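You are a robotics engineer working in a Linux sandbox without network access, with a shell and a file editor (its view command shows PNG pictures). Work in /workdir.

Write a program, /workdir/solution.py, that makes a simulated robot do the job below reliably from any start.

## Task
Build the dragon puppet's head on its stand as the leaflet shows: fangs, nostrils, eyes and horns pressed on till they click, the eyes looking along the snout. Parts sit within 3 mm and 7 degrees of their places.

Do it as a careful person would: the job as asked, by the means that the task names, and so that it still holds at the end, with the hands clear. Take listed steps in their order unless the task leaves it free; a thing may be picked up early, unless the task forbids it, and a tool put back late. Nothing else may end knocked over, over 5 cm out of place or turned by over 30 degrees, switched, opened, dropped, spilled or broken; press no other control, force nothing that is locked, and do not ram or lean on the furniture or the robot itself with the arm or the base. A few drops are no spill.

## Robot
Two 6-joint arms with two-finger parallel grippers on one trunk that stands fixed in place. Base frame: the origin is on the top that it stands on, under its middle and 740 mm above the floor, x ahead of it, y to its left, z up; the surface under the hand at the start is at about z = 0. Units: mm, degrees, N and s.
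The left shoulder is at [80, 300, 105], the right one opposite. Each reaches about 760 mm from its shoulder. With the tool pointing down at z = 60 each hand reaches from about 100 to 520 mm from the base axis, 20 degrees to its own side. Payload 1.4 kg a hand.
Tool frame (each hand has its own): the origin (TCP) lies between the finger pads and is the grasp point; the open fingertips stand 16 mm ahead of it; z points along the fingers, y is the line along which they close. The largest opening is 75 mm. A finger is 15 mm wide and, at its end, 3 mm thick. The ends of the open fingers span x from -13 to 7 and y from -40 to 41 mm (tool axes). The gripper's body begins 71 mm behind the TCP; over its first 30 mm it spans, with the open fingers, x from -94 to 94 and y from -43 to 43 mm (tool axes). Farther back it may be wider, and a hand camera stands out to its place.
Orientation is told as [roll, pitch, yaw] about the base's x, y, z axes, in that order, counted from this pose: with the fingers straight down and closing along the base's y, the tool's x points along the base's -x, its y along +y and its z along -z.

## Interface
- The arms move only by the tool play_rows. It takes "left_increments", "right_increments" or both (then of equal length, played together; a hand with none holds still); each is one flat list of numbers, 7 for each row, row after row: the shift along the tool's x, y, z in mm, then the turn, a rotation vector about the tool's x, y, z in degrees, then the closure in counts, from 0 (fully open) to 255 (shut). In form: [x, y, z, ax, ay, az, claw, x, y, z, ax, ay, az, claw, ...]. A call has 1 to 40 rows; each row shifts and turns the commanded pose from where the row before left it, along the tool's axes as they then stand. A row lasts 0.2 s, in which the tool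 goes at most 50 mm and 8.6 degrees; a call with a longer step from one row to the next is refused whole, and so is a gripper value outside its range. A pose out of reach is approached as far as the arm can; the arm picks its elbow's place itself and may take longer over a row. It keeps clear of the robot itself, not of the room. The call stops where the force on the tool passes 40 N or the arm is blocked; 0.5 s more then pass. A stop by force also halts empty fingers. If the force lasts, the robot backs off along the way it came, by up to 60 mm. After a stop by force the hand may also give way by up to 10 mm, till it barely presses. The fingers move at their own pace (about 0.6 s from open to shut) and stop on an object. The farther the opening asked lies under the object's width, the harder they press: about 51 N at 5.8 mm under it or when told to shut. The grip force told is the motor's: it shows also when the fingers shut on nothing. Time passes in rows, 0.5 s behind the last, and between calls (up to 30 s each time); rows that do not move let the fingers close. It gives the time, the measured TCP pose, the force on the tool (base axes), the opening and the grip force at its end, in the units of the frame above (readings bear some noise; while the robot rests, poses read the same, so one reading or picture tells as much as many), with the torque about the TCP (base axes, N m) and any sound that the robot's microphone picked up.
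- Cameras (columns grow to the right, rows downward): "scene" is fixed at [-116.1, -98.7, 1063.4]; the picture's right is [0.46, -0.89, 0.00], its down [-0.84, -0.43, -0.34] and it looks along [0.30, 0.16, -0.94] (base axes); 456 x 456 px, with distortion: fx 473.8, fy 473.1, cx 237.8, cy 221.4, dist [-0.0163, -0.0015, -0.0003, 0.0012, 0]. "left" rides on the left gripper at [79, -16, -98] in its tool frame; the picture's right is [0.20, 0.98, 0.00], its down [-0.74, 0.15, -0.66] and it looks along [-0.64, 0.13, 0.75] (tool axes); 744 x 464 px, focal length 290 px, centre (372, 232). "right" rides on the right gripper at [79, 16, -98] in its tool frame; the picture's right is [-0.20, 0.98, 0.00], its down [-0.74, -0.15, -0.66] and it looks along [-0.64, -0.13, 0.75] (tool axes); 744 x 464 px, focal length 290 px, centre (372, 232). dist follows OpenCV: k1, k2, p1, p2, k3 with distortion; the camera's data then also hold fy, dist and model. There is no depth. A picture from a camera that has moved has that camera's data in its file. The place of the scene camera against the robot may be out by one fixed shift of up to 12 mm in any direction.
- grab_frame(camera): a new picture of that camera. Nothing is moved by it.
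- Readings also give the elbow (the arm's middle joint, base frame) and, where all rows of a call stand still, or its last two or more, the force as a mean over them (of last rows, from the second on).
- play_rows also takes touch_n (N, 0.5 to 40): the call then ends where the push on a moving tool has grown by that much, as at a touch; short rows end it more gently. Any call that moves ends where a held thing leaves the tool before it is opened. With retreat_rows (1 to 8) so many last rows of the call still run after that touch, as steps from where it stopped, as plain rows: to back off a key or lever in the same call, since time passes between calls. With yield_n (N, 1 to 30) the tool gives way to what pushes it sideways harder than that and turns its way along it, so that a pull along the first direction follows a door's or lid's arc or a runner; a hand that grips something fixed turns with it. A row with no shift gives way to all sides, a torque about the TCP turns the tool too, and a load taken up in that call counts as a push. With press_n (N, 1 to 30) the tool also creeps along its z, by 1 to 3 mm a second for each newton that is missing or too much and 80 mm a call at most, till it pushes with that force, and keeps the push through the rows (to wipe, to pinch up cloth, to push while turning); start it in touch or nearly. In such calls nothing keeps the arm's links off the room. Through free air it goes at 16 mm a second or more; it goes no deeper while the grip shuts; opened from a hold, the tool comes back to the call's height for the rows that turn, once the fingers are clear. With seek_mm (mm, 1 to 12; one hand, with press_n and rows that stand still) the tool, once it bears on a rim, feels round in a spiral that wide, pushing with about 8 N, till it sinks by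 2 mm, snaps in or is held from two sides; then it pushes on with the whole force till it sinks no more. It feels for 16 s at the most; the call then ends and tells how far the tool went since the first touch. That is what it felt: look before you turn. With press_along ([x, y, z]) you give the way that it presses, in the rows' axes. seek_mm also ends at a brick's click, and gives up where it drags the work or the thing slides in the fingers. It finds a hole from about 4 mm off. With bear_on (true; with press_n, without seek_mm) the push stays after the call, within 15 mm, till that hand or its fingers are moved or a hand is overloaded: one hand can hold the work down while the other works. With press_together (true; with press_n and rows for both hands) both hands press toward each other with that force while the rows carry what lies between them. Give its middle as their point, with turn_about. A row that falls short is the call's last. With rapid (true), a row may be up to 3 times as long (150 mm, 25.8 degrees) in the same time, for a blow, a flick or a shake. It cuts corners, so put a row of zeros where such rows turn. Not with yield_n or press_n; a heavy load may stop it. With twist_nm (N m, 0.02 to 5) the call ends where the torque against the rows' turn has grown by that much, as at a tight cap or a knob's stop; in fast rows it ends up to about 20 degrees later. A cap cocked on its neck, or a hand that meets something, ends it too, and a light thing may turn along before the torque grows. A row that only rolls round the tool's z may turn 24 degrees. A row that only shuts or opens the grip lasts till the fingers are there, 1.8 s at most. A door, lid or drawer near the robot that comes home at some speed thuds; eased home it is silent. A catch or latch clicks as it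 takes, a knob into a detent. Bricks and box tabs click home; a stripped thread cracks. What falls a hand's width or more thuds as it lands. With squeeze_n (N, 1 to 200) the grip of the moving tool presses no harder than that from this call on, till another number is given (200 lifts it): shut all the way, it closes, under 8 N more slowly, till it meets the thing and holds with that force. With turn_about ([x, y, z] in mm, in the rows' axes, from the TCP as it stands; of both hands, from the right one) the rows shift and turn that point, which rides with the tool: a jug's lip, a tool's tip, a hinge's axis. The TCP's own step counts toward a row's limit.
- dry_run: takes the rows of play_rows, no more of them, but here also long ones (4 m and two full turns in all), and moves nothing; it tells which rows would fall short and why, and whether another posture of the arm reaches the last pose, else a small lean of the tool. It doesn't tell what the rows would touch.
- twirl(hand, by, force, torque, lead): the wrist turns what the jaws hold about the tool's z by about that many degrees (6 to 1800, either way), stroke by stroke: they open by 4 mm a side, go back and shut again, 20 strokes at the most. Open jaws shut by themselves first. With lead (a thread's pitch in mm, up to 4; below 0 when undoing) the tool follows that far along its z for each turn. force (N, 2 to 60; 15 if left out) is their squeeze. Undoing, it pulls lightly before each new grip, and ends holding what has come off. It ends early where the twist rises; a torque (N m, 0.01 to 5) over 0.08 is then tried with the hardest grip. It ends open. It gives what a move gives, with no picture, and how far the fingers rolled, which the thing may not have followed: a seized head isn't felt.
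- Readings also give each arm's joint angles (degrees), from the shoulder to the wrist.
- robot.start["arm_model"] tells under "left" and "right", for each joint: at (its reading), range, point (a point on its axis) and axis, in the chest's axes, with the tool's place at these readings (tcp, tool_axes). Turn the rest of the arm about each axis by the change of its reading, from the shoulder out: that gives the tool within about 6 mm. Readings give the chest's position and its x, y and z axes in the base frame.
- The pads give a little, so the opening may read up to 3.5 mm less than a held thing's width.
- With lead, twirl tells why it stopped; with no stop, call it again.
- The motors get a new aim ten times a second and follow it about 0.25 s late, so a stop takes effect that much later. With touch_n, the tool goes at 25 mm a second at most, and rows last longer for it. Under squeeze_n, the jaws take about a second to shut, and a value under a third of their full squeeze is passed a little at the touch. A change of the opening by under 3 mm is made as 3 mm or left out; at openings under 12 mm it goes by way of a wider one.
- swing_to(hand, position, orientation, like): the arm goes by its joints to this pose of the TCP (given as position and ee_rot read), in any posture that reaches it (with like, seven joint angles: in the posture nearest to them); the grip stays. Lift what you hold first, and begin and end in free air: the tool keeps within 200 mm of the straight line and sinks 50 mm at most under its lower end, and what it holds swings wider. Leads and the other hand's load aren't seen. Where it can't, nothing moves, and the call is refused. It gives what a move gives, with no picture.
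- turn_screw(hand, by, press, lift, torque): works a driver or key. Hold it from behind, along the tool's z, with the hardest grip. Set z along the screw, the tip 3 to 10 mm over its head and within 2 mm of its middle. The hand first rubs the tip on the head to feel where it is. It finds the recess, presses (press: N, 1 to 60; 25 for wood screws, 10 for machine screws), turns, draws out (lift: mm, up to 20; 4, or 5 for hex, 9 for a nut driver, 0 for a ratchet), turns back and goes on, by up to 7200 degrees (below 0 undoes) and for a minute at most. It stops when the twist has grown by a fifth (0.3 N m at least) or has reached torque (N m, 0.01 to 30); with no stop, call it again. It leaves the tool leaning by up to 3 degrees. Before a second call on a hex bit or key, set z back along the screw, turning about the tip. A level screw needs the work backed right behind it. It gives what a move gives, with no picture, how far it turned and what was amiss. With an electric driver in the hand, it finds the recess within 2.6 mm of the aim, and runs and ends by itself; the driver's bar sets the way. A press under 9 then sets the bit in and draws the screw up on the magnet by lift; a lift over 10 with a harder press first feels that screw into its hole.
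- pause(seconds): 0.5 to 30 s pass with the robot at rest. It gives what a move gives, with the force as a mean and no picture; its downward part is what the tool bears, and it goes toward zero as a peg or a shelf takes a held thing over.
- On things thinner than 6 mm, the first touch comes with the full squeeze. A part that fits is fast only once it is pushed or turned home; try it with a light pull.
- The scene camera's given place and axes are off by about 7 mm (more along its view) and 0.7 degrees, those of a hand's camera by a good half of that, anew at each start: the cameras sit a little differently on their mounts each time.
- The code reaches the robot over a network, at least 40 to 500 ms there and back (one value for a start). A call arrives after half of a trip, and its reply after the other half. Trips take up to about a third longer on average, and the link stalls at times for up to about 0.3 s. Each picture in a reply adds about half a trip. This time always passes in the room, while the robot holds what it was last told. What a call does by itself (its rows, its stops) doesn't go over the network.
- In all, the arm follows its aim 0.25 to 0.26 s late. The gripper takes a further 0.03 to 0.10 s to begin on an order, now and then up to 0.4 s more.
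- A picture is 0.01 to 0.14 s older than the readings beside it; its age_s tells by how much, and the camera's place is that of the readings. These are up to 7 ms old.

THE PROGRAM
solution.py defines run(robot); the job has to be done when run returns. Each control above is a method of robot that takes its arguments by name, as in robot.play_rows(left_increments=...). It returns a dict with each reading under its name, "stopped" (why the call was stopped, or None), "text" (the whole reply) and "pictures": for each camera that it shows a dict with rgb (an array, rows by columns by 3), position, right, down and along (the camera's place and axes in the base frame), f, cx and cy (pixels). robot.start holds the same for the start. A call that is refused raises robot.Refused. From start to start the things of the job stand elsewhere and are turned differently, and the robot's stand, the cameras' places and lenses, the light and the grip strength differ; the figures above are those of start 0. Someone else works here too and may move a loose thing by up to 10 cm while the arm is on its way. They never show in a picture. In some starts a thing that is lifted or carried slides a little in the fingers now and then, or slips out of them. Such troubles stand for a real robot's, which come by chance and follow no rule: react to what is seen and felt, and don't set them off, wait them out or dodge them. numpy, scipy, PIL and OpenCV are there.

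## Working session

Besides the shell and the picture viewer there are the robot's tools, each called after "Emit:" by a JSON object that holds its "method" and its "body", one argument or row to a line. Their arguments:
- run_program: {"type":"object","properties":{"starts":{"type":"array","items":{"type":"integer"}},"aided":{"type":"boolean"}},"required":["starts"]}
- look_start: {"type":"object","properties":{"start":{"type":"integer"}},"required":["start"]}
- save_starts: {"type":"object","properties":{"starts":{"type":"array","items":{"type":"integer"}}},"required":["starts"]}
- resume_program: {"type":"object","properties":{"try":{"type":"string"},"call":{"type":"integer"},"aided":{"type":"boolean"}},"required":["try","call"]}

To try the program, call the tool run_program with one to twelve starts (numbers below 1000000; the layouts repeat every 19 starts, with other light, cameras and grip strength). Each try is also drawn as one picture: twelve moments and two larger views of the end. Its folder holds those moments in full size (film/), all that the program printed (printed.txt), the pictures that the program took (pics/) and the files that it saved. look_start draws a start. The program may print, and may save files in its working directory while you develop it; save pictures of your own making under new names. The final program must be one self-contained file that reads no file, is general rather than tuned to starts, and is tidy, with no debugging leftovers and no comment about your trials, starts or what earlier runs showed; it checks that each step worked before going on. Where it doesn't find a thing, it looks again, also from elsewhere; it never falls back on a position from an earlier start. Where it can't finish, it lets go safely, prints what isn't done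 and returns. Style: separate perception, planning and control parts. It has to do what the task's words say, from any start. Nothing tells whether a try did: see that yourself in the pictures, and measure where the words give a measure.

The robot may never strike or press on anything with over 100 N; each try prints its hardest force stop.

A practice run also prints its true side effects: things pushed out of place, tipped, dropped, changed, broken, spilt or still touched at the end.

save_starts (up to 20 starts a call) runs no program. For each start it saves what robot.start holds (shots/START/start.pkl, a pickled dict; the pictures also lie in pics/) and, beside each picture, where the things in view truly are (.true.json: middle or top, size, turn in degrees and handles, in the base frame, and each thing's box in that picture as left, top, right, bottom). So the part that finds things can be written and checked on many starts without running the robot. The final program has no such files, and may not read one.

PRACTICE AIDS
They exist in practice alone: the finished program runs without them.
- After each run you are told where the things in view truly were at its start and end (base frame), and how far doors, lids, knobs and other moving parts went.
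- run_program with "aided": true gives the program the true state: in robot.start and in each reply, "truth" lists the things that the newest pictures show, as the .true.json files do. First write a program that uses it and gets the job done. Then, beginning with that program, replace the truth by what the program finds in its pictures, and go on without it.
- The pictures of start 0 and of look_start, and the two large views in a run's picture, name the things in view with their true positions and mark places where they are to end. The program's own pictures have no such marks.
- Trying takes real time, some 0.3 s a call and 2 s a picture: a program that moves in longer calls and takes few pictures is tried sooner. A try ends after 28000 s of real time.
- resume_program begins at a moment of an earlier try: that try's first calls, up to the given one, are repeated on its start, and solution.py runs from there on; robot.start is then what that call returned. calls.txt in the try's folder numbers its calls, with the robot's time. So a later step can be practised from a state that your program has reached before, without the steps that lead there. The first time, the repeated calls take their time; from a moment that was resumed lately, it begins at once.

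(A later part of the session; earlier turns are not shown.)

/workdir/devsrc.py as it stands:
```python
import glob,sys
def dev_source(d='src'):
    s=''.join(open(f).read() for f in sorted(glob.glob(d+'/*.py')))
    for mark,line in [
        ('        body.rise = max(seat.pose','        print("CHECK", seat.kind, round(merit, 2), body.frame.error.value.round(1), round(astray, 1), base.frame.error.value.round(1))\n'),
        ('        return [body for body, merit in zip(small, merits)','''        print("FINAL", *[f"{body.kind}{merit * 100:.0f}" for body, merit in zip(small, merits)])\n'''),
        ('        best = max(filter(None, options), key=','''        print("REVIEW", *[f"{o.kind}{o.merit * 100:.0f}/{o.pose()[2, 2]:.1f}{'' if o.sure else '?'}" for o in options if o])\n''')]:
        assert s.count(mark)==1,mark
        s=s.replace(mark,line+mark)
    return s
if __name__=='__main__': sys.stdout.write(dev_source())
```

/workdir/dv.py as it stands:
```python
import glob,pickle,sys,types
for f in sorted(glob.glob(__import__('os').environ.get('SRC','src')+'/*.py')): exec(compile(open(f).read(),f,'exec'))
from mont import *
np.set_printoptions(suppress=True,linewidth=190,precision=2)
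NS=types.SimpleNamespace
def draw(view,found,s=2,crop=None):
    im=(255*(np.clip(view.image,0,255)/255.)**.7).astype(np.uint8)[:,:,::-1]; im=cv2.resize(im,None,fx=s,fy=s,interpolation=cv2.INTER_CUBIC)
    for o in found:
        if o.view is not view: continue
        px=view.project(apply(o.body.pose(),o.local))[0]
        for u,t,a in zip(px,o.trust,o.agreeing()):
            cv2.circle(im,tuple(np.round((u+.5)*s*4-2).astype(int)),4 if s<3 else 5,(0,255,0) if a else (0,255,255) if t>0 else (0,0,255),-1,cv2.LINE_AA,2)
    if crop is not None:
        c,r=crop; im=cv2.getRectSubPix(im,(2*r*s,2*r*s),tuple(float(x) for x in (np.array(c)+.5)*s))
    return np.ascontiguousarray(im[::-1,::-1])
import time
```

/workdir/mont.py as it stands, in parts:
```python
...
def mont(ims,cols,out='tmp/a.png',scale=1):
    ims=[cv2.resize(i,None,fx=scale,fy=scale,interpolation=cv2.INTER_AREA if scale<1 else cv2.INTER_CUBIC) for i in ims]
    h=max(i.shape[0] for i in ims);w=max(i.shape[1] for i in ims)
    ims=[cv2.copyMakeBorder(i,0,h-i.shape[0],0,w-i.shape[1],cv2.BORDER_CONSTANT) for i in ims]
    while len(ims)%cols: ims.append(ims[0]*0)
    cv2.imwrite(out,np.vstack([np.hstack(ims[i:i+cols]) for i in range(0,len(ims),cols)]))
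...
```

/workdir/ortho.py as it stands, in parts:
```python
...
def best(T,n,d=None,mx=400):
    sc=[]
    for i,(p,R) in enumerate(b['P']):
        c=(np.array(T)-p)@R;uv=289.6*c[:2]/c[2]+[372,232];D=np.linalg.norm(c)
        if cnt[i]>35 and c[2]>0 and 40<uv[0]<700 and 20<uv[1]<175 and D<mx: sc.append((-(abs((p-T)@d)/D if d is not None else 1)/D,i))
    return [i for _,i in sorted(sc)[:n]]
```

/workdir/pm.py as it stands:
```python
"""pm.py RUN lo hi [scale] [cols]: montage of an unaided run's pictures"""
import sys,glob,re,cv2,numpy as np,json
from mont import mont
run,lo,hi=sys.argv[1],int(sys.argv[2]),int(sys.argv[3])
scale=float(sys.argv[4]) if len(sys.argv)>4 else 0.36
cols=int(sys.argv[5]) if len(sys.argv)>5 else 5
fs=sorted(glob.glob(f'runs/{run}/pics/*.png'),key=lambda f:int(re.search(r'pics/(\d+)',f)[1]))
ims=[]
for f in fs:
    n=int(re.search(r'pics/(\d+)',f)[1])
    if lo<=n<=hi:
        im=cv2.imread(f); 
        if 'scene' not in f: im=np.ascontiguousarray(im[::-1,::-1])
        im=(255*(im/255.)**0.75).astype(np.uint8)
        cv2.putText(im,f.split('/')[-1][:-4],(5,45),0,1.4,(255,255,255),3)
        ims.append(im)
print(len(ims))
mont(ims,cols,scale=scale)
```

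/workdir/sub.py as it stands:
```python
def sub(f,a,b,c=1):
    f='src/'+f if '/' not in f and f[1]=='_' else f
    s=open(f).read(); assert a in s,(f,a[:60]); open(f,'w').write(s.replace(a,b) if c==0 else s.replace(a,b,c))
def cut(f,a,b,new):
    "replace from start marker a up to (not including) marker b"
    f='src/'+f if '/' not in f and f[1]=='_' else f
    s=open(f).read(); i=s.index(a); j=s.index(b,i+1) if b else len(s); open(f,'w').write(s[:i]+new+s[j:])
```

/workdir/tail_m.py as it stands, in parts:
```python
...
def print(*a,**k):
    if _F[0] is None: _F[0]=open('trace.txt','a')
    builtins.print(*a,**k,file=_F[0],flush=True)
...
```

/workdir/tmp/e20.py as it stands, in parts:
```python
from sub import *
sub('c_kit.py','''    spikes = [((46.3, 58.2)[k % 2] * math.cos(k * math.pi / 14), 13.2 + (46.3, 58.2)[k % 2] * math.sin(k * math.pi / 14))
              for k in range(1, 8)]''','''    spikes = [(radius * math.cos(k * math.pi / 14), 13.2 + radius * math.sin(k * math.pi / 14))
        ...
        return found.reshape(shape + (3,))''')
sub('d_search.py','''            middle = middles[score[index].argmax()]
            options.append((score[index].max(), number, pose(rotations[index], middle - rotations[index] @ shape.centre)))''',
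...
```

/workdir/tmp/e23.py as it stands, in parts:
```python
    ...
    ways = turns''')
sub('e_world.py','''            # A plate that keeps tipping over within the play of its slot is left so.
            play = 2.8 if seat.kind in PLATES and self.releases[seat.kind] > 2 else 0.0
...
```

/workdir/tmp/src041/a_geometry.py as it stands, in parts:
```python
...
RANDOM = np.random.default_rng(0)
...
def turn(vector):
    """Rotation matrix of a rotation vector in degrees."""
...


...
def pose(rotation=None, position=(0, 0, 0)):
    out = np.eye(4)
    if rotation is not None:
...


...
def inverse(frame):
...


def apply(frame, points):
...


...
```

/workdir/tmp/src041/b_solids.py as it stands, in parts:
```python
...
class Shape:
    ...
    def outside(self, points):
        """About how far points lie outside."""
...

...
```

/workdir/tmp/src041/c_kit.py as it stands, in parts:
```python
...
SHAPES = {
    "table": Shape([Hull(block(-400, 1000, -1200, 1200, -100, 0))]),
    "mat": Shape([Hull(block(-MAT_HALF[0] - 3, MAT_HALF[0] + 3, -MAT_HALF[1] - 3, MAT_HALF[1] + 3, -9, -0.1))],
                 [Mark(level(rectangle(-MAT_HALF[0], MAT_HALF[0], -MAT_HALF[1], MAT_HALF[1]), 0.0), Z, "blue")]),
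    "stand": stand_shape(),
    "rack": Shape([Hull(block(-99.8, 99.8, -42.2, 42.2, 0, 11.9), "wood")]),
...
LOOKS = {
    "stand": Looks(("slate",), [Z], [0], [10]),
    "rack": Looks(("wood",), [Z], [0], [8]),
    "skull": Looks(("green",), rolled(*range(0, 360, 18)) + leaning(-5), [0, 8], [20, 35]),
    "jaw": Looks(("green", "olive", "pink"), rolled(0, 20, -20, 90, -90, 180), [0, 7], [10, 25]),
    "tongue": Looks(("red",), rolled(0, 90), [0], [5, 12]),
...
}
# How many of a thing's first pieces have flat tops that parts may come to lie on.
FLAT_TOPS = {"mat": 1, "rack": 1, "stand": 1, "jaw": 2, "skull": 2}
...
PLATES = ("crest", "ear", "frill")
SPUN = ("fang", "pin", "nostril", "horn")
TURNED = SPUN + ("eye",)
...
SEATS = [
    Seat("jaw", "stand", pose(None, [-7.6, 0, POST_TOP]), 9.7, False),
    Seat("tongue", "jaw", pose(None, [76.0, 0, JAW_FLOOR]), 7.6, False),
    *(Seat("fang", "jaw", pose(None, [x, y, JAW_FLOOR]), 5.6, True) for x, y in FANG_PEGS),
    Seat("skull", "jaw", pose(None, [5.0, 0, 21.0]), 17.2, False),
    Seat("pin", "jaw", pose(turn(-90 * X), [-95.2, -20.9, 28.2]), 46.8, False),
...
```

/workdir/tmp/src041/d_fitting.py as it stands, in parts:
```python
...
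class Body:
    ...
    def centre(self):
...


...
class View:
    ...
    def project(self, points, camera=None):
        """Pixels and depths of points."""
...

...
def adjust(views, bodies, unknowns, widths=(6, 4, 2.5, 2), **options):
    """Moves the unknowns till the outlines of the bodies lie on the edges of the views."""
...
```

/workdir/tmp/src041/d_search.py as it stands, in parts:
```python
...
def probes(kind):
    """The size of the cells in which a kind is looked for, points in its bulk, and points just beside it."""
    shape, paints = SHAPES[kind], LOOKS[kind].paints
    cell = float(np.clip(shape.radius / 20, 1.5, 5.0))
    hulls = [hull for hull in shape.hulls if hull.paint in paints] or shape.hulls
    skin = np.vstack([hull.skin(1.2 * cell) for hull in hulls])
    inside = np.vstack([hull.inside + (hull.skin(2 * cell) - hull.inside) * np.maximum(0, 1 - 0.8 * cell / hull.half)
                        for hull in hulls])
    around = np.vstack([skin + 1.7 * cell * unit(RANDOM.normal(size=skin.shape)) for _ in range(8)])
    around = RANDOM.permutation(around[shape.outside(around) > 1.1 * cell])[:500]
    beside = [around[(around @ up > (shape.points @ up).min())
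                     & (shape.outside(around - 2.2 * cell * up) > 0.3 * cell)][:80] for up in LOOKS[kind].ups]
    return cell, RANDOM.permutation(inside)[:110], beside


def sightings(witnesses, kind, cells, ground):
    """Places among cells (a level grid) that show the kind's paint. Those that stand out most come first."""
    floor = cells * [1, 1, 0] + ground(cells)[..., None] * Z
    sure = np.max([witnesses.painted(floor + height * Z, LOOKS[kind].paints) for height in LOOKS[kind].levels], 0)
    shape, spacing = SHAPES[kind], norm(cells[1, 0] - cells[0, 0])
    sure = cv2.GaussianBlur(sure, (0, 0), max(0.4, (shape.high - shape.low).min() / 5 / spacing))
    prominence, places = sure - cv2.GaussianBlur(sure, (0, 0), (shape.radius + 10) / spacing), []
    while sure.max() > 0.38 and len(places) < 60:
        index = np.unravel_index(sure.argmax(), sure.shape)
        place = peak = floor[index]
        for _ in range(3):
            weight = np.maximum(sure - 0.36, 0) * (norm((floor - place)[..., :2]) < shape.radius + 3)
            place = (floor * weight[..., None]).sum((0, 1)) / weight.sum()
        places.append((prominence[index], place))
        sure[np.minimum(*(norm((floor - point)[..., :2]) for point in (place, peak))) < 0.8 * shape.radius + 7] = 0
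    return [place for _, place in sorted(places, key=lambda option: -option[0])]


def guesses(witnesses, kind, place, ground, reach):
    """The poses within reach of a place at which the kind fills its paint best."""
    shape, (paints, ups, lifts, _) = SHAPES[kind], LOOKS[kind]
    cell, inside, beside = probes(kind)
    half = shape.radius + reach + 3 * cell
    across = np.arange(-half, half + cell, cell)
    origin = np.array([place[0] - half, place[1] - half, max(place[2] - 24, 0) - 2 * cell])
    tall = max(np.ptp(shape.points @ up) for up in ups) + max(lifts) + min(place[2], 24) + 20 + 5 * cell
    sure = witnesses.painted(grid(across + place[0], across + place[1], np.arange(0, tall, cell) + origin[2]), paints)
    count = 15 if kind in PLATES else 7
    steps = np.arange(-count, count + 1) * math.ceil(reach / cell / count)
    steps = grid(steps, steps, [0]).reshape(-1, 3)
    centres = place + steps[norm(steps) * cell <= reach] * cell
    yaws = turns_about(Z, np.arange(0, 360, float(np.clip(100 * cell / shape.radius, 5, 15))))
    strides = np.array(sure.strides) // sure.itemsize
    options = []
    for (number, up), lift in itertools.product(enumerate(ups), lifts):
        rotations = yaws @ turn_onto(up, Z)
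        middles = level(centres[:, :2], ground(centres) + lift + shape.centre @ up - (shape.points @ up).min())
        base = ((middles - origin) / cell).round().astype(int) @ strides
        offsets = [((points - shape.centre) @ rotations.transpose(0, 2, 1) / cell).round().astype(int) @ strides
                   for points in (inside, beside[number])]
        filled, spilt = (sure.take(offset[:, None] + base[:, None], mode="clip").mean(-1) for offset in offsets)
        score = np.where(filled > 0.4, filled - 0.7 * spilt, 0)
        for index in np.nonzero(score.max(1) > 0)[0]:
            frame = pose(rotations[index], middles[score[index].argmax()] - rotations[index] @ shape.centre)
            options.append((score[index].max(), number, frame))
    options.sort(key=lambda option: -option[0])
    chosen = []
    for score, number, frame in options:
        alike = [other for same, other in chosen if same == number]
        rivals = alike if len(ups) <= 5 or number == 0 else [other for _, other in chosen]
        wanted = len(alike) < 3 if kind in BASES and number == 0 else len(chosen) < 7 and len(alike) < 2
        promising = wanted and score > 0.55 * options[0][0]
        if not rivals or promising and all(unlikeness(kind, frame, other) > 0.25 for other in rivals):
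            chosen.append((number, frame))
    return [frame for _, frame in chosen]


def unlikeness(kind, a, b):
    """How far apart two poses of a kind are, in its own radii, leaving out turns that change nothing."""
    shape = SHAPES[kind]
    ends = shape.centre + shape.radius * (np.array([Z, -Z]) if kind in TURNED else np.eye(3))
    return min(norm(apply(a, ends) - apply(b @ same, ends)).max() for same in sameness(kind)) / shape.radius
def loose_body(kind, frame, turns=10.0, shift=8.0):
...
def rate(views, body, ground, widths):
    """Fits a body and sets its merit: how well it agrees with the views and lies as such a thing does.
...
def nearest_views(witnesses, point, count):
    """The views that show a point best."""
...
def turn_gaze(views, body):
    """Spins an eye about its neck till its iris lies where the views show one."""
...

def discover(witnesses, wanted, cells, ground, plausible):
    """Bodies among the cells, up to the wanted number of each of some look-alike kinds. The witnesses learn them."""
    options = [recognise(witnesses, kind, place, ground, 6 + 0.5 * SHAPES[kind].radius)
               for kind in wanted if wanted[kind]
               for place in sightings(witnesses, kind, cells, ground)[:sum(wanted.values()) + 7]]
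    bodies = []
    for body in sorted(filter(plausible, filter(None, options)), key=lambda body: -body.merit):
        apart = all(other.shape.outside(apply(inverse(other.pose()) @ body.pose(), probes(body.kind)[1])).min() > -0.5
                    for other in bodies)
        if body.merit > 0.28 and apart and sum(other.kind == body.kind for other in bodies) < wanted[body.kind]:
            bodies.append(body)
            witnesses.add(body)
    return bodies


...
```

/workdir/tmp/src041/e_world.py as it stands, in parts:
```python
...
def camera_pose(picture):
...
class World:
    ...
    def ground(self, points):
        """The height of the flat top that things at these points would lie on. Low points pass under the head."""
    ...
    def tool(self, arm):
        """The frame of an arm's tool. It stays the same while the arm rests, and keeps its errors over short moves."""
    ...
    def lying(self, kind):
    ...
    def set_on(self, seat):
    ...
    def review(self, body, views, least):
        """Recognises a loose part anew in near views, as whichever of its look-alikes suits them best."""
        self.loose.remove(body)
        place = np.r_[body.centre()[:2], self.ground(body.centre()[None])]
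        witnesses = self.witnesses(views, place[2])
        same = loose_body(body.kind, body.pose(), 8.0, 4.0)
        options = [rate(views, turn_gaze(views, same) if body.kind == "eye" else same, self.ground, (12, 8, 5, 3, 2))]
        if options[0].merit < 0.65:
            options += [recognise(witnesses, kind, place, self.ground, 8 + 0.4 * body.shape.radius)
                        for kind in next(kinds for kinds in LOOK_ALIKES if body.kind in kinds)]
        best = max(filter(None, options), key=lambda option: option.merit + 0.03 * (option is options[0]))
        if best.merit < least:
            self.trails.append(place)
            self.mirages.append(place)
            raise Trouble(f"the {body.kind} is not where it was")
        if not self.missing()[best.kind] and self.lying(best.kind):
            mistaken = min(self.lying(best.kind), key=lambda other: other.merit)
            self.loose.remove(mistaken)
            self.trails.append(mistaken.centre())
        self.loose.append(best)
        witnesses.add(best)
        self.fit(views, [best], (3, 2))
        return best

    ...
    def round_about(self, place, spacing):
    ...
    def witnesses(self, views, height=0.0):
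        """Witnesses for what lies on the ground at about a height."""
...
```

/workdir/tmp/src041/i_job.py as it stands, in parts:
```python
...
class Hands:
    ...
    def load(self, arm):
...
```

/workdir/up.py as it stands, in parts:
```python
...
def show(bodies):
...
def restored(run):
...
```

View /workdir/tmp/a.png

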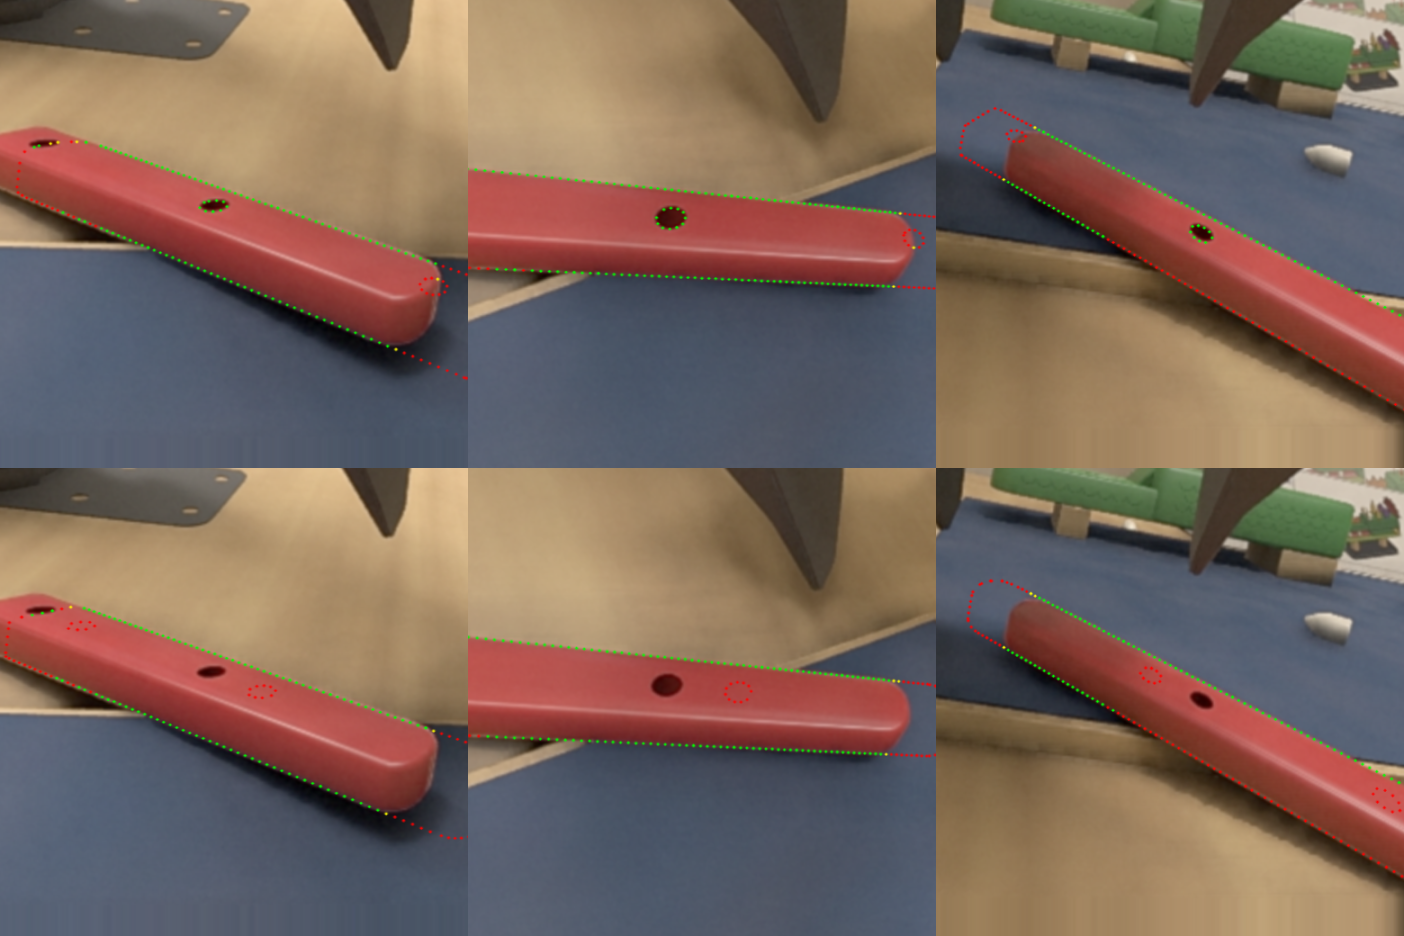

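```bash
cd /workdir && export OMP_NUM_THREADS=1 OPENBLAS_NUM_THREADS=1 && ls runs/042_start3002/pics/*.png | sed 's/.*\///' | sort -n | sed -n 58,75p | tr '\n' ' '; cat > tmp/u2.py <<'EOF'
from up import *
P,w=restored('042_start3002')
body=w.lying('tongue')[0]; w.loose=[b for b in w.loose if b.kind not in('jaw','tongue')]
views=P.views(w,119,125); w.witnesses(views); ims=[]
print()
for flip in (0,180):
  for shift in (-13.4,0,13.4):
    t=time.time()
    b=loose_body('tongue',body.pose()@pose(turn(flip*Z),shift*X),8.0,4.0)
    rate(views,b,w.ground,(12,8,5,3,2)); print(flip,shift,round(time.time()-t,1),end=''); show([b])
place=np.r_[body.centre()[:2],w.ground(body.centre()[None])]
wit=w.witnesses(views,place[2])
for g in guesses(wit,'tongue',place,w.ground,8+0.4*body.shape.radius):
    b=loose_body('tongue',g); show([b]); rate(views,b,w.ground,np.geomspace(7.5,2.5,3)); show([b])
EOF
PYTHONPATH=.:$PYTHONPATH python3 tmp/u2.py; python3 pm.py 042_start3002 145 200 0.45 4
```

```text
169_right.png 174_left.png 175_right.png 185_left.png 186_right.png 188_left.png 191_left.png 193_left.png 196_left.png 200_left.png 204_left.png 209_left.png 212_left.png 219_left.png 223_left.png 226_left.png 229_left.png 233_left.png 
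0 -13.4 0.1  tongue   [196.  439.9  15.6] x [-0.5  -0.86 -0.12] z [-0.25  0.01  0.97] merit 0.47
0 0 0.1  tongue   [194.5 436.8  15.3] x [-0.5  -0.86 -0.12] z [-0.25  0.01  0.97] merit 0.52
0 13.4 0.1  tongue   [187.3 424.5  13.5] x [-0.5  -0.86 -0.12] z [-0.26  0.01  0.97] merit 0.59
180 -13.4 0.1  tongue   [198.4 443.6  16.2] x [0.5  0.86 0.12] z [-0.26  0.01  0.97] merit 0.46
180 0 0.1  tongue   [195.  437.8  15.4] x [0.5  0.86 0.12] z [-0.25  0.01  0.97] merit 0.50
180 13.4 0.1  tongue   [187.9 425.4  14.1] x [0.5  0.86 0.12] z [-0.26  0.01  0.97] merit 0.74
  tongue   [194.2 435.7  13.4] x [-0.5  -0.87  0.  ] z [0. 0. 1.] merit 0.00
  tongue   [194.4 436.8  15.3] x [-0.5  -0.86 -0.12] z [-0.25  0.01  0.97] merit 0.53
  tongue   [194.2 441.9  13.4] x [0.42 0.91 0.  ] z [0. 0. 1.] merit 0.00
  tongue   [195.5 438.5  15.5] x [0.5  0.86 0.12] z [-0.25  0.01  0.97] merit 0.49
  tongue   [194.2 429.5  16.8] x [-0.5  -0.87  0.  ] z [ 0.87 -0.5   0.  ] merit 0.00
  tongue   [192.1 429.1  16.7] x [-0.46 -0.89 -0.03] z [ 0.81 -0.44  0.39] merit 0.25
  tongue   [194.2 429.5  16.8] x [0.5  0.87 0.  ] z [-0.87  0.5   0.  ] merit 0.00
  tongue   [189.4 425.5  15.9] x [0.46 0.88 0.04] z [-0.78  0.43 -0.46] merit 0.35
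17
```

View /workdir/tmp/a.png

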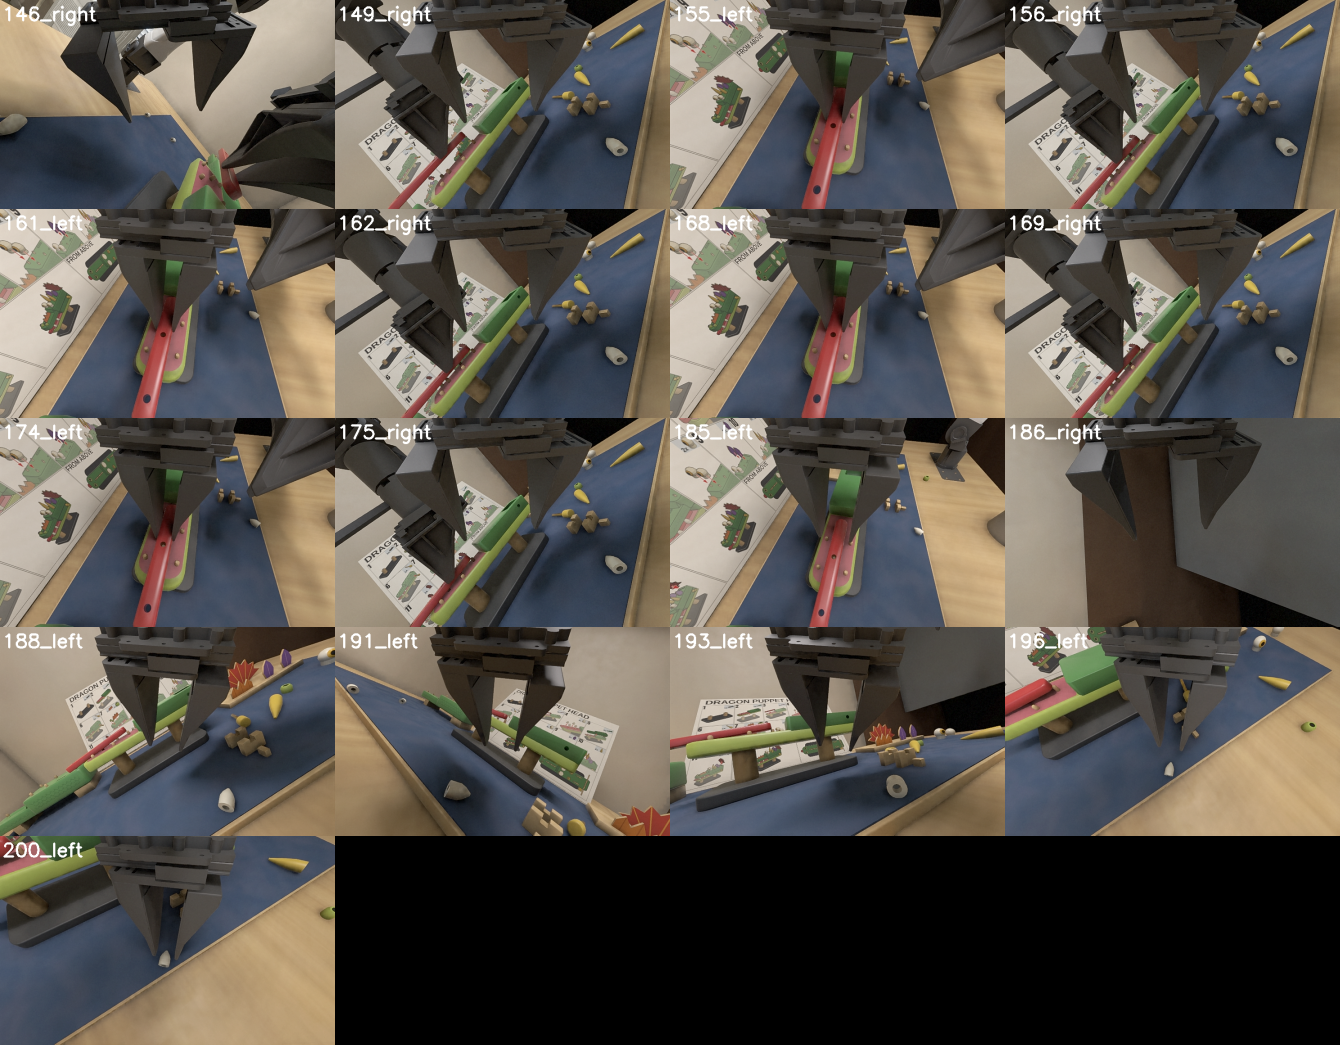

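```bash
cd /workdir && cat sub.py && cat > tmp/e30.py <<'EOF'
from sub import *
# --- any way up, and the tongue's mix-ups
sub('c_kit.py','''# How many of a thing's first pieces have flat tops''','''# Further directions that may point up when a thin part has fallen against something.
ASKEW_UPS = [turn(angle * Y) @ turn(roll * X) @ Z
             for roll, step in ((0, 30), (30, 36), (60, 60)) for angle in range(0, 360, step)]
# Other poses, told in a kind's own axes, at which its long edges and its ends or its middle hole lie the same.
MIX_UPS = {"tongue": [pose(turn(angle * Z), shift * X)
                      for angle in (0, 180) for shift in (-13.4, 0, 13.4) if angle or shift]}
# How many of a thing's first pieces have flat tops''')
sub('c_kit.py','''SPUN = ("fang"''','''THIN = PLATES + ("tongue",)
SPUN = ("fang"''')
sub('d_search.py','''points in its bulk, and points just beside it."""''','''points in its bulk, and points just outside it."""''')
cut('d_search.py','''    around = RANDOM.permutation(around[shape''','''def sightings''','''    around = around[shape.outside(around) > 1.1 * cell]
    return cell, RANDOM.permutation(inside)[:110], RANDOM.permutation(around)[:500]


def beside(kind, up):
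    """Points next to a kind that lie neither in the ground nor on its top when its direction up points up."""
    shape, (cell, _, around) = SHAPES[kind], probes(kind)
    return around[(around @ up > (shape.points @ up).min()) & (shape.outside(around - 2.2 * cell * up) > 0.3 * cell)][:80]


''')
sub('d_search.py','''def guesses(witnesses, kind, place, ground, reach):
    """The poses within reach of a place at which the kind fills its paint best."""
    shape, (paints, ups, lifts, _) = SHAPES[kind], LOOKS[kind]
    cell, inside, beside = probes(kind)
''','''def guesses(witnesses, kind, place, ground, reach, ups):
    """The poses within reach of a place, with one of some directions up, at which the kind fills its paint best."""
    shape, (paints, _, lifts, _), (cell, inside, _) = SHAPES[kind], LOOKS[kind], probes(kind)
''')
sub('d_search.py','(inside, beside[number])','(inside, beside(kind, up))')
cut('d_search.py','''    options = []
    for frame in guesses(''','''def discover''','''    options = []
    for ups in (LOOKS[kind].ups, ASKEW_UPS):
        for frame in guesses(witnesses, kind, place, ground, reach, ups):
            body = loose_body(kind, frame)
            views = nearest_views(witnesses, body.centre(), 7)
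            if kind == "eye":
                body = turn_gaze(views, body)
            options.append(rate(views, body, ground, np.geomspace(first, 2.5, 3 + (first > 8))))
        if kind not in THIN or any(body.merit > 0.5 for body in options):
            break
    return max(options, key=lambda body: body.merit, default=None)


def rate_anew(views, kind, frame, ground):
    """A body fitted to near views from a pose that is about right."""
    body = loose_body(kind, frame, 8.0, 4.0)
    return rate(views, turn_gaze(views, body) if kind == "eye" else body, ground, (12, 8, 5, 3, 2))


def rule_out_mix_ups(views, body, ground):
    """The body, or the same kind at a pose that it is easily mixed up with, whichever suits the views best."""
    for _ in range(2):
        rivals = [rate_anew(views, body.kind, body.pose() @ other, ground) for other in MIX_UPS.get(body.kind, ())]
        body = max([body] + rivals, key=lambda option: option.merit)
    return body


''')
sub('e_world.py','''        same = loose_body(body.kind, body.pose(), 8.0, 4.0)
        options = [rate(views, turn_gaze(views, same) if body.kind == "eye" else same, self.ground, (12, 8, 5, 3, 2))]
''','''        options = [rate_anew(views, body.kind, body.pose(), self.ground)]
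''')
sub('e_world.py','''        if best.merit < least:
''','''        best = rule_out_mix_ups(views, best, self.ground)
        if best.merit < least:
''')
EOF
PYTHONPATH=.:$PYTHONPATH python3 tmp/e30.py && grep -n "probes(\|guesses(" src/*.py
export OMP_NUM_THREADS=1 OPENBLAS_NUM_THREADS=1
cat > tmp/u3.py <<'EOF'
from up import *
P,w=restored('042_start3003')
target=np.array([392,-241.5,23.]); out=[]
for n,side,f in P.items:
    if n>1250 and side!='scene':
        p=json.load(open(f[:-4]+'.json')); l=apply(inverse(camera_pose(p)),target)
        if l[2]>30 and abs(l[0]/l[2])<1.2 and abs(l[1]/l[2])<0.75 and l[2]<420: out.append(f'{n}{side[0]}:{l[2]:.0f}')
        else: out.append(f'{n}{side[0]}')
print(' '.join(out))
EOF
PYTHONPATH=.:$PYTHONPATH python3 tmp/u3.py
```

```text
def sub(f,a,b,c=1):
    f='src/'+f if '/' not in f and f[1]=='_' else f
    s=open(f).read(); assert a in s,(f,a[:60]); open(f,'w').write(s.replace(a,b) if c==0 else s.replace(a,b,c))
def cut(f,a,b,new):
    "replace from start marker a up to (not including) marker b"
    f='src/'+f if '/' not in f and f[1]=='_' else f
    s=open(f).read(); i=s.index(a); j=s.index(b,i+1) if b else len(s); open(f,'w').write(s[:i]+new+s[j:])
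src/d_search.py:60:def probes(kind):
src/d_search.py:75:    shape, (cell, _, around) = SHAPES[kind], probes(kind)
src/d_search.py:97:def guesses(witnesses, kind, place, ground, reach, ups):
src/d_search.py:99:    shape, (paints, _, lifts, _), (cell, inside, _) = SHAPES[kind], LOOKS[kind], probes(kind)
src/d_search.py:205:    first = max(6.0, 2.4 * probes(kind)[0])
src/d_search.py:208:        for frame in guesses(witnesses, kind, place, ground, reach, ups):
src/d_search.py:240:        apart = all(other.shape.outside(apply(inverse(other.pose()) @ body.pose(), probes(body.kind)[1])).min() > -0.5
1253l 1256r:336 1258r:283 1260r 1262r:343 1264r:292 1266r 1268r 1270r:279 1272r:261 1274r:219 1276r:342 1278r 1280r 1282r:241 1284r:192 1287r 1290l 1292l 1296l:304 1300r:173 1302r:136 1305r 1308l 1311l:321 1313l 1315l:286 1319r:171 1322r 1325l 1327l 1329l 1331l 1333l 1336l 1338l 1341l 1343l 1345l 1347l 1349l 1351l 1353l:262 1356r:209 1358r:363 1360r 1362r:236 1364r 1366r 1368r 1371r:222 1373r 1375r:204 1377r 1379r 1381r 1383r:240 1386l:303 1388l:230 1391l 1395r:185 1398r 1400r 1404l 1406l 1408l:398 1411r:228 1413r:180 1416r:277 1420l 1422l 1424l 1426l 1428l:264 1430l:279 1432l 1434l 1436l 1438l 1440l 1442l 1444l 1446l 1449r 1452r 1454r:400 1456r:328 1458r:283 1460r:313 1462r:328 1464r:265 1466r:242 1468r 1470r:301 1472r:233 1474r 1476r:258 1478r:165 1480r:99 1482r:104 1485r:217 1487r:225 1489r:187 1491r:225 1493r:261 1495r:313 1497r:186 1500l 1502l 1505l 1509r:304 1511r:296 1514r 1518l 1520l 1522l 1524l 1526l 1528l 1530l 1532l 1534l:333 1536l 1538l:377 1541r 1543r 1545r:397 1547r:358 1549r:310 1551r:293 1553r:245 1555r:242 1557r:247 1559r:258 1561r 1563r 1565r:353 1567r 1569r 1571r 1573r:186 1576l:412 1578l:336 1580l 1582l:337 1585r:199 1587r:206 1591l 1593l:410 1596l 1600r:213 1602r:151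 1604r 1607l 1609l 1611l 1613l 1616l 1618l 1620l 1622l 1624l:274 1626l:259 1628l 1630l 1632l 1634l 1637r 1639r:204 1641r 1643r:211 1645r:182 1647r 1649r 1651r:144 1653r:248 1655r 1657r 1661r 1663r:292 1665r 1668l 1670l:362 1672l:283 1674l:254 1677l 1680r:211 1683l:378 1686l:309 1688l 1692r:246 1694r:168 1697r 1701l 1703l 1705l 1707l 1709l 1712l 1714l 1716l 1718l 1720l 1722l:350 1724l 1726l:303 1729l 1732r:251 1734r:339 1736r 1738r:265 1740r:287 1742r 1744r 1746r:247 1748r 1750r 1752r:184 1754r 1756r:245 1758r 1761l:372 1764l 1767r:229 1769r 1771r 1774r:188
```

```bash
cd /workdir && export OMP_NUM_THREADS=1 OPENBLAS_NUM_THREADS=1 && cat > tmp/u4.py <<'EOF'
from up import *
P,w=restored('042_start3003')
frill=w.lying('frill')
# the head so far, for masks
w.loose=[]
for seat in SEATS[:14]: w.set_on(seat)
target=np.array([392,-241.5,0.])
ims=[]
for lo,hi in eval(sys.argv[1]):
    w.loose=list(frill); views=P.views(w,lo,hi,20.0); t=time.time()
    wit=w.witnesses(views,0); cells=w.round_about(target,4)
    places=sightings(wit,'ear',cells,w.ground); print(lo,hi,len(views),'sightings',[p.round() for p in places[:4]])
    found=discover(wit,{'ear':1},cells,w.ground,lambda b:True); print(round(time.time()-t,1)); show(found)
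    if found:
        vs=nearest_views(w.witnesses(views,0),found[0].centre(),3)
        for v in vs: v.bodies.append(found[0])
        o=adjust(vs,found,[found[0].frame.error]+[v.tool.play for v in vs],(3,2))
        ims+=[draw(v,o,3,(v.project(found[0].centre())[0],55)) for v in vs]
if ims: mont(ims,6,scale=0.7)
EOF
PYTHONPATH=.:$PYTHONPATH python3 tmp/u4.py "[(1256,1284),(1292,1302),(1353,1383),(1449,1497),(1541,1573),(1732,1758)]"
```

```text
1256 1284 15 sightings [array([ 393., -246.,    9.])]
2.9
  ear      [ 392.  -241.9   20.9] x [-0.06  0.16 -0.99] z [-0.4   0.9   0.17] merit 0.69
1292 1302 4 sightings [array([ 395., -250.,    9.])]
1.7
  ear      [ 394.4 -240.6   17.7] x [ 0.11 -0.23  0.97] z [-0.43  0.87  0.25] merit 0.70
1353 1383 15 sightings [array([ 394., -244.,    9.])]
3.5
  ear      [ 395.6 -245.3   14.6] x [-0.37 -0.41  0.83] z [ 0.43 -0.87 -0.24] merit 0.29
1449 1497 24 sightings [array([ 391., -242.,    9.])]
4.5
1541 1573 17 sightings [array([ 393., -244.,    9.])]
3.3
  ear      [ 391.8 -241.8   21.8] x [-0.06  0.17 -0.98] z [-0.41  0.89  0.18] merit 0.65
1732 1758 14 sightings [array([ 393., -242.,    9.])]
3.1
  ear      [ 392.3 -242.5   21.1] x [ 0.06 -0.15  0.99] z [-0.39  0.91  0.16] merit 0.66
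```

View /workdir/tmp/a.png

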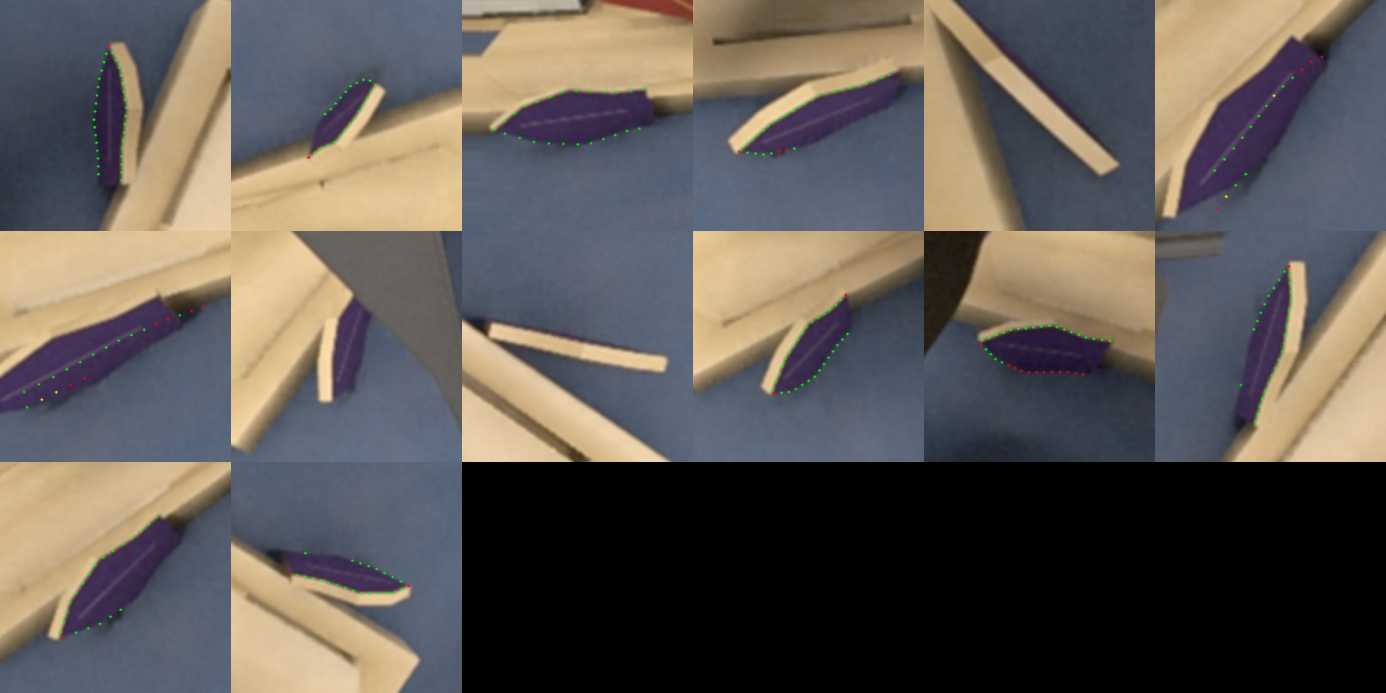

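```bash
cd /workdir && export OMP_NUM_THREADS=1 OPENBLAS_NUM_THREADS=1 && grep -h "CHECK frill\|CHECK ear\|CHECK crest" runs/03[23]_*/trace.txt | awk '{print}' | head -5; grep -n "CHECK" devsrc.py tail_b.py devlog.py; for k in frill; do for r in runs/03[23]_*; do echo -n "$(basename $r): "; grep -h "CHECK $k" $r/trace.txt $r/printed.txt 2>/dev/null | sed 's/.*CHECK//' | cut -c1-110 | tr '\n' '|' | cut -c1-420; echo; done; done
```

```text
CHECK crest 0.67 [-0.4  0.2 -0.3 -0.1 -0.1  0.1] 0.3 [-0.4  0.  -0.6 -1.2 -0.3  0.3]
CHECK ear 0.71 [ 0.3 -0.8  0.4  0.  -0.1 -0.1] 0.7 [-0.6  0.3 -0.3 -1.2  0.1 -0.6]
CHECK ear 0.69 [ 0.6 -0.4  0.4  0.  -0.3 -0.6] 1.0 [-0.9  0.2 -0.4 -0.8 -0.5 -0.6]
CHECK frill 0.58 [ 0.   1.4 -0.4 -0.1 -0.4 -0.1] 1.6 [-0.4  0.3 -0.4 -1.1 -0.2 -0.3]
CHECK frill 0.42 [ 0.1  1.3 -0.3 -0.3 -0.6 -0.3] 1.4 [-0.7 -0.2 -0.1 -0.2  0.2  0.6]
devsrc.py:5:        ('        body.rise = max(seat.pose','        print("CHECK", seat.kind, round(merit, 2), body.frame.error.value.round(1), round(astray, 1), base.frame.error.value.round(1))\n'),
032_start1:  frill 0.58 [ 0.   1.4 -0.4 -0.1 -0.4 -0.1] 1.6 [-0.4  0.3 -0.4 -1.1 -0.2 -0.3]| frill 0.42 [ 0.1  1.3 -0.3 -0.3 -0.6 -0.3] 1.4 [-0.7 -0.2 -0.1 -0.2  0.2  0.6]|

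032_start11:  frill 0.56 [-0.2 -0.5 -0.2  0.   0.1 -0.3] 0.7 [ 0.5 -0.8  0.7  0.3  0.1  0.7]| frill 0.54 [ 0.1 -0.1  0.4 -0.5 -0.  -0.3] 0.9 [-0.6 -0.5  0.  -0.7  0.4  0.5]|

032_start14:  frill 0.51 [-0.3 -0.4  0.4  0.   0.1 -0.5] 0.9 [-0.2  0.2 -0.6 -1.8  0.9  0.4]| frill 0.57 [-0.1 -0.2  0.2 -0.3  0.2 -0.4] 0.8 [-0.9 -0.1 -0.2 -1.1  0.3  0.1]|

032_start15:  frill 0.7 [-0.1 -3.  -0.7 -0.5 -0.  -0.4] 3.9 [ 0.5  0.2 -0.3 -0.5 -0.9 -0.1]| frill 0.0 [0. 0. 0. 0. 0. 0.] 0.0 [ 0.2  0.   0.2  0.  -0.8 -0.1]| frill 0.48 [-0.2 -0.3  0.2 -0.5 -0.  -0.5] 1.1 [ 0.1  0.3  0.1 -0.3 -0.7 -0.3]|

032_start18:  frill 0.55 [-0.9 -0.1  0.2 -0.1  0.3 -0. ] 1.4 [-0.3  0.6  0.5 -0.6  0.4  0.4]| frill 0.47 [ 0.  -0.7 -0.2 -0.6  0.4 -0.4] 1.5 [-1.1 -0.5  1.1 -1.7  2.1  0.1]|

032_start2:  frill 0.52 [-0.   3.9  0.1 -0.2  0.2 -0.5] 4.2 [ 0.5  0.1 -0.6 -1.1  0.4 -0. ]| frill 0.65 [ 0.   4.5 -0.1 -0.7 -0.2 -0.4] 4.3 [ 0.4 -0.1 -0.7 -0.1  0.2 -0.2]| frill 0.31 [ 0.5  4.1  0.4 -0.5 -0.  -0.4] 4.1 [ 0.   0.2 -0.7 -0.9  0.2  0.1]| frill 0.57 [ 0.2  4.5 -0.2 -0.2  0.1  0. ] 4.9 [ 0.  -0.1 -0.4 -0.6  0.1 -0.2]| frill 0.0 [0. 0. 0. 0. 0. 0.] 0.0 [ 0.   0.9  1.2 -0.7 -0.9 -0.8]| frill 0.52 [ 0.  -0.  -0.6 -0.5 

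032_start21:  frill 0.22 [ 0.1 -1.6 -0.6 -0.3 -0.1  0.2] 2.2 [ 0.8 -0.2 -0.  -0.6 -0.3  0.1]| frill 0.48 [ 0.1 -1.9 -0.5 -0.5 -0.3 -0.4] 2.7 [-0.4 -0.  -0.2 -0.8 -0.6 -0. ]| frill 0.44 [ 0.3 -0.1 -0.5 -0.5 -0.4 -0.5] 1.3 [-0.7  0.1 -0.3 -0.5 -0.1  0.3]|

032_start3:  frill 0.62 [ 0.7 -0.3 -0.3 -0.   0.2 -0.3] 1.0 [ 0.1  0.1 -0.5 -0.8 -1.  -0. ]|

032_start4: 
032_start6:  frill 0.62 [-0.7 -4.5  0.1 -0.1 -0.7  0.3] 5.1 [-0.1 -0.2 -0.4 -0.4 -0.2 -0.3]| frill 0.38 [ 0.4 -4.5  0.1 -0.6 -0.2  0.1] 5.6 [-0.7 -0.1 -0.2 -0.7 -0.3 -0.1]| frill 0.34 [ 0.7 -3.2  0.3 -0.1 -0.  -0. ] 3.8 [-0.8 -0.5  0.3 -0.4  0.2  0.2]| frill 0.47 [ 0.1 -4.2  0.5 -0.3  0.1 -0.5] 5.0 [-0.4  0.  -0.2 -0.4 -0.1  0. ]| frill 0.62 [ 0.  -4.8 -0.1 -0.3 -0.  -0.2] 5.7 [-0.6 -0.3 -0.3 -1.4 -0.5  0.5]|

032_start7:  frill 0.51 [-0.6  0.4 -0.3  0.   0.1  0.1] 0.9 [ 0.4 -0.7 -0.1 -1.3  0.7  0.4]|

032_start9:  frill 0.63 [ 0.  -1.4  0.3  0.1  0.2 -0.1] 1.5 [ 0.4  0.1 -0.4 -0.6 -0.3  0.2]| frill 0.54 [ 0.1 -0.1 -0.1 -0.8  0.1 -0.5] 1.2 [-0.9 -0.1 -0.3 -0.7 -0.1  0.5]|

033_start14:  frill 0.7 [-0.6  0.3 -0.5  0.   0.1 -0.5] 1.3 [-0.9 -0.8  0.4 -0.7  0.6  0.3]| frill 0.61 [-0.1 -0.3 -0.  -0.6  0.1 -0.6] 1.1 [-1.3  0.1 -0.2 -0.7  0.4  0. ]|

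033_start18:  frill 0.6 [-0.5  0.2  0.2 -0.1  0.3 -0.3] 1.0 [-0.3 -0.5 -0.5  0.  -0.6  0.4]|

033_start31:  frill 0.6 [-0.1  3.4 -0.4  0.1 -0.2 -0.1] 4.0 [ 0.4 -0.  -0.1 -0.6 -0.3  0.1]| frill 0.47 [-0.2  0.1 -0.2 -0.3 -0.2 -0.2] 0.6 [ 0.1 -0.3  0.  -0.4  0.1 -0.1]|

033_start38:  frill 0.58 [-0.8 -0.7 -0.  -0.2  0.2  0.1] 1.5 [-0.3 -0.  -0.2 -1.1  0.3 -0. ]|

033_start4:  frill 0.59 [-0.2 -0.4 -0.2 -0.2  0.2 -0.3] 0.9 [ 0.6  0.  -0.  -0.9  1.1 -0. ]| frill 0.35 [-0.  -4.4 -0.1 -0.2  0.2 -0.1] 5.1 [-1.9 -0.5 -0.1 -1.   1.3  2.2]| frill 0.7 [ 0.3 -5.7  0.2 -0.2  0.2 -0.2] 6.7 [-1.9  0.4 -0.4 -0.7  0.9  1.1]| frill 0.0 [0. 0. 0. 0. 0. 0.] 0.0 [-1.   0.2 -0.6 -0.8  0.3  0.3]| frill 0.72 [-0.3 -4.9  0.1 -0.3  0.  -0.2] 5.8 [-0.9  0.2 -0.6 -0.6  0.1  0.3]| frill 0.0 [0. 0. 0. 0. 0. 0.] 0.0

033_start43:  frill 0.45 [ 0.1 -0.7  0.1 -0.   0.2 -0.5] 1.0 [-0.4  0.1 -0.8 -0.6 -0.1  0.6]| frill 0.32 [-0.3 -0.1 -0.  -0.5  0.4 -0.5] 1.1 [-1.1 -0.7 -0.  -1.2  0.3  0.8]|

033_start46:  frill 0.49 [-0.4 -0.2 -0.1  0.   0.1 -0.2] 0.6 [-0.3  0.2  0.  -1.2 -0.5  0.2]|

033_start48:  frill 0.53 [ 0.3  0.2 -0.3 -0.1  0.1 -0.1] 0.4 [-0.2  0.1 -0.2 -0.6 -0.7 -0.1]|

033_start50:  frill 0.66 [-0.5 -2.4 -0.5 -0.5  0.2 -0.2] 3.3 [ 1.   0.5 -0.5 -1.6  0.1 -0. ]| frill 0.49 [ 0.  -1.   0.5 -0.5  0.3 -0.4] 1.8 [-0.9 -0.3 -0.2 -1.1  0.2  0.3]|

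033_start51:  frill 0.61 [-0.4  0.1 -0.1 -0.1  0.4 -0.1] 0.9 [ 2.  -0.3 -0.6 -0.7 -1.2  0. ]| frill 0.58 [-0.2 -0.6  0.2 -0.6  0.2 -0.4] 1.5 [-0.7 -0.1  0.1 -0.6 -0.4 -1. ]|

033_start54:  frill 0.39 [-0.2 -0.  -0.3 -0.1 -0.   0.4] 0.7 [ 0.2 -0.2 -0.1 -1.   0.7  0.4]|

033_start55:  frill 0.56 [-0.7  0.7 -0.4 -0.   0.1 -0.2] 1.3 [ 0.3  0.2 -1.1 -1.1  0.2  0.7]| frill 0.6 [-0.3 -1.2  0.2 -0.5  0.2 -0.4] 2.0 [-0.6 -0.4  0.3 -1.   1.   1. ]|
```

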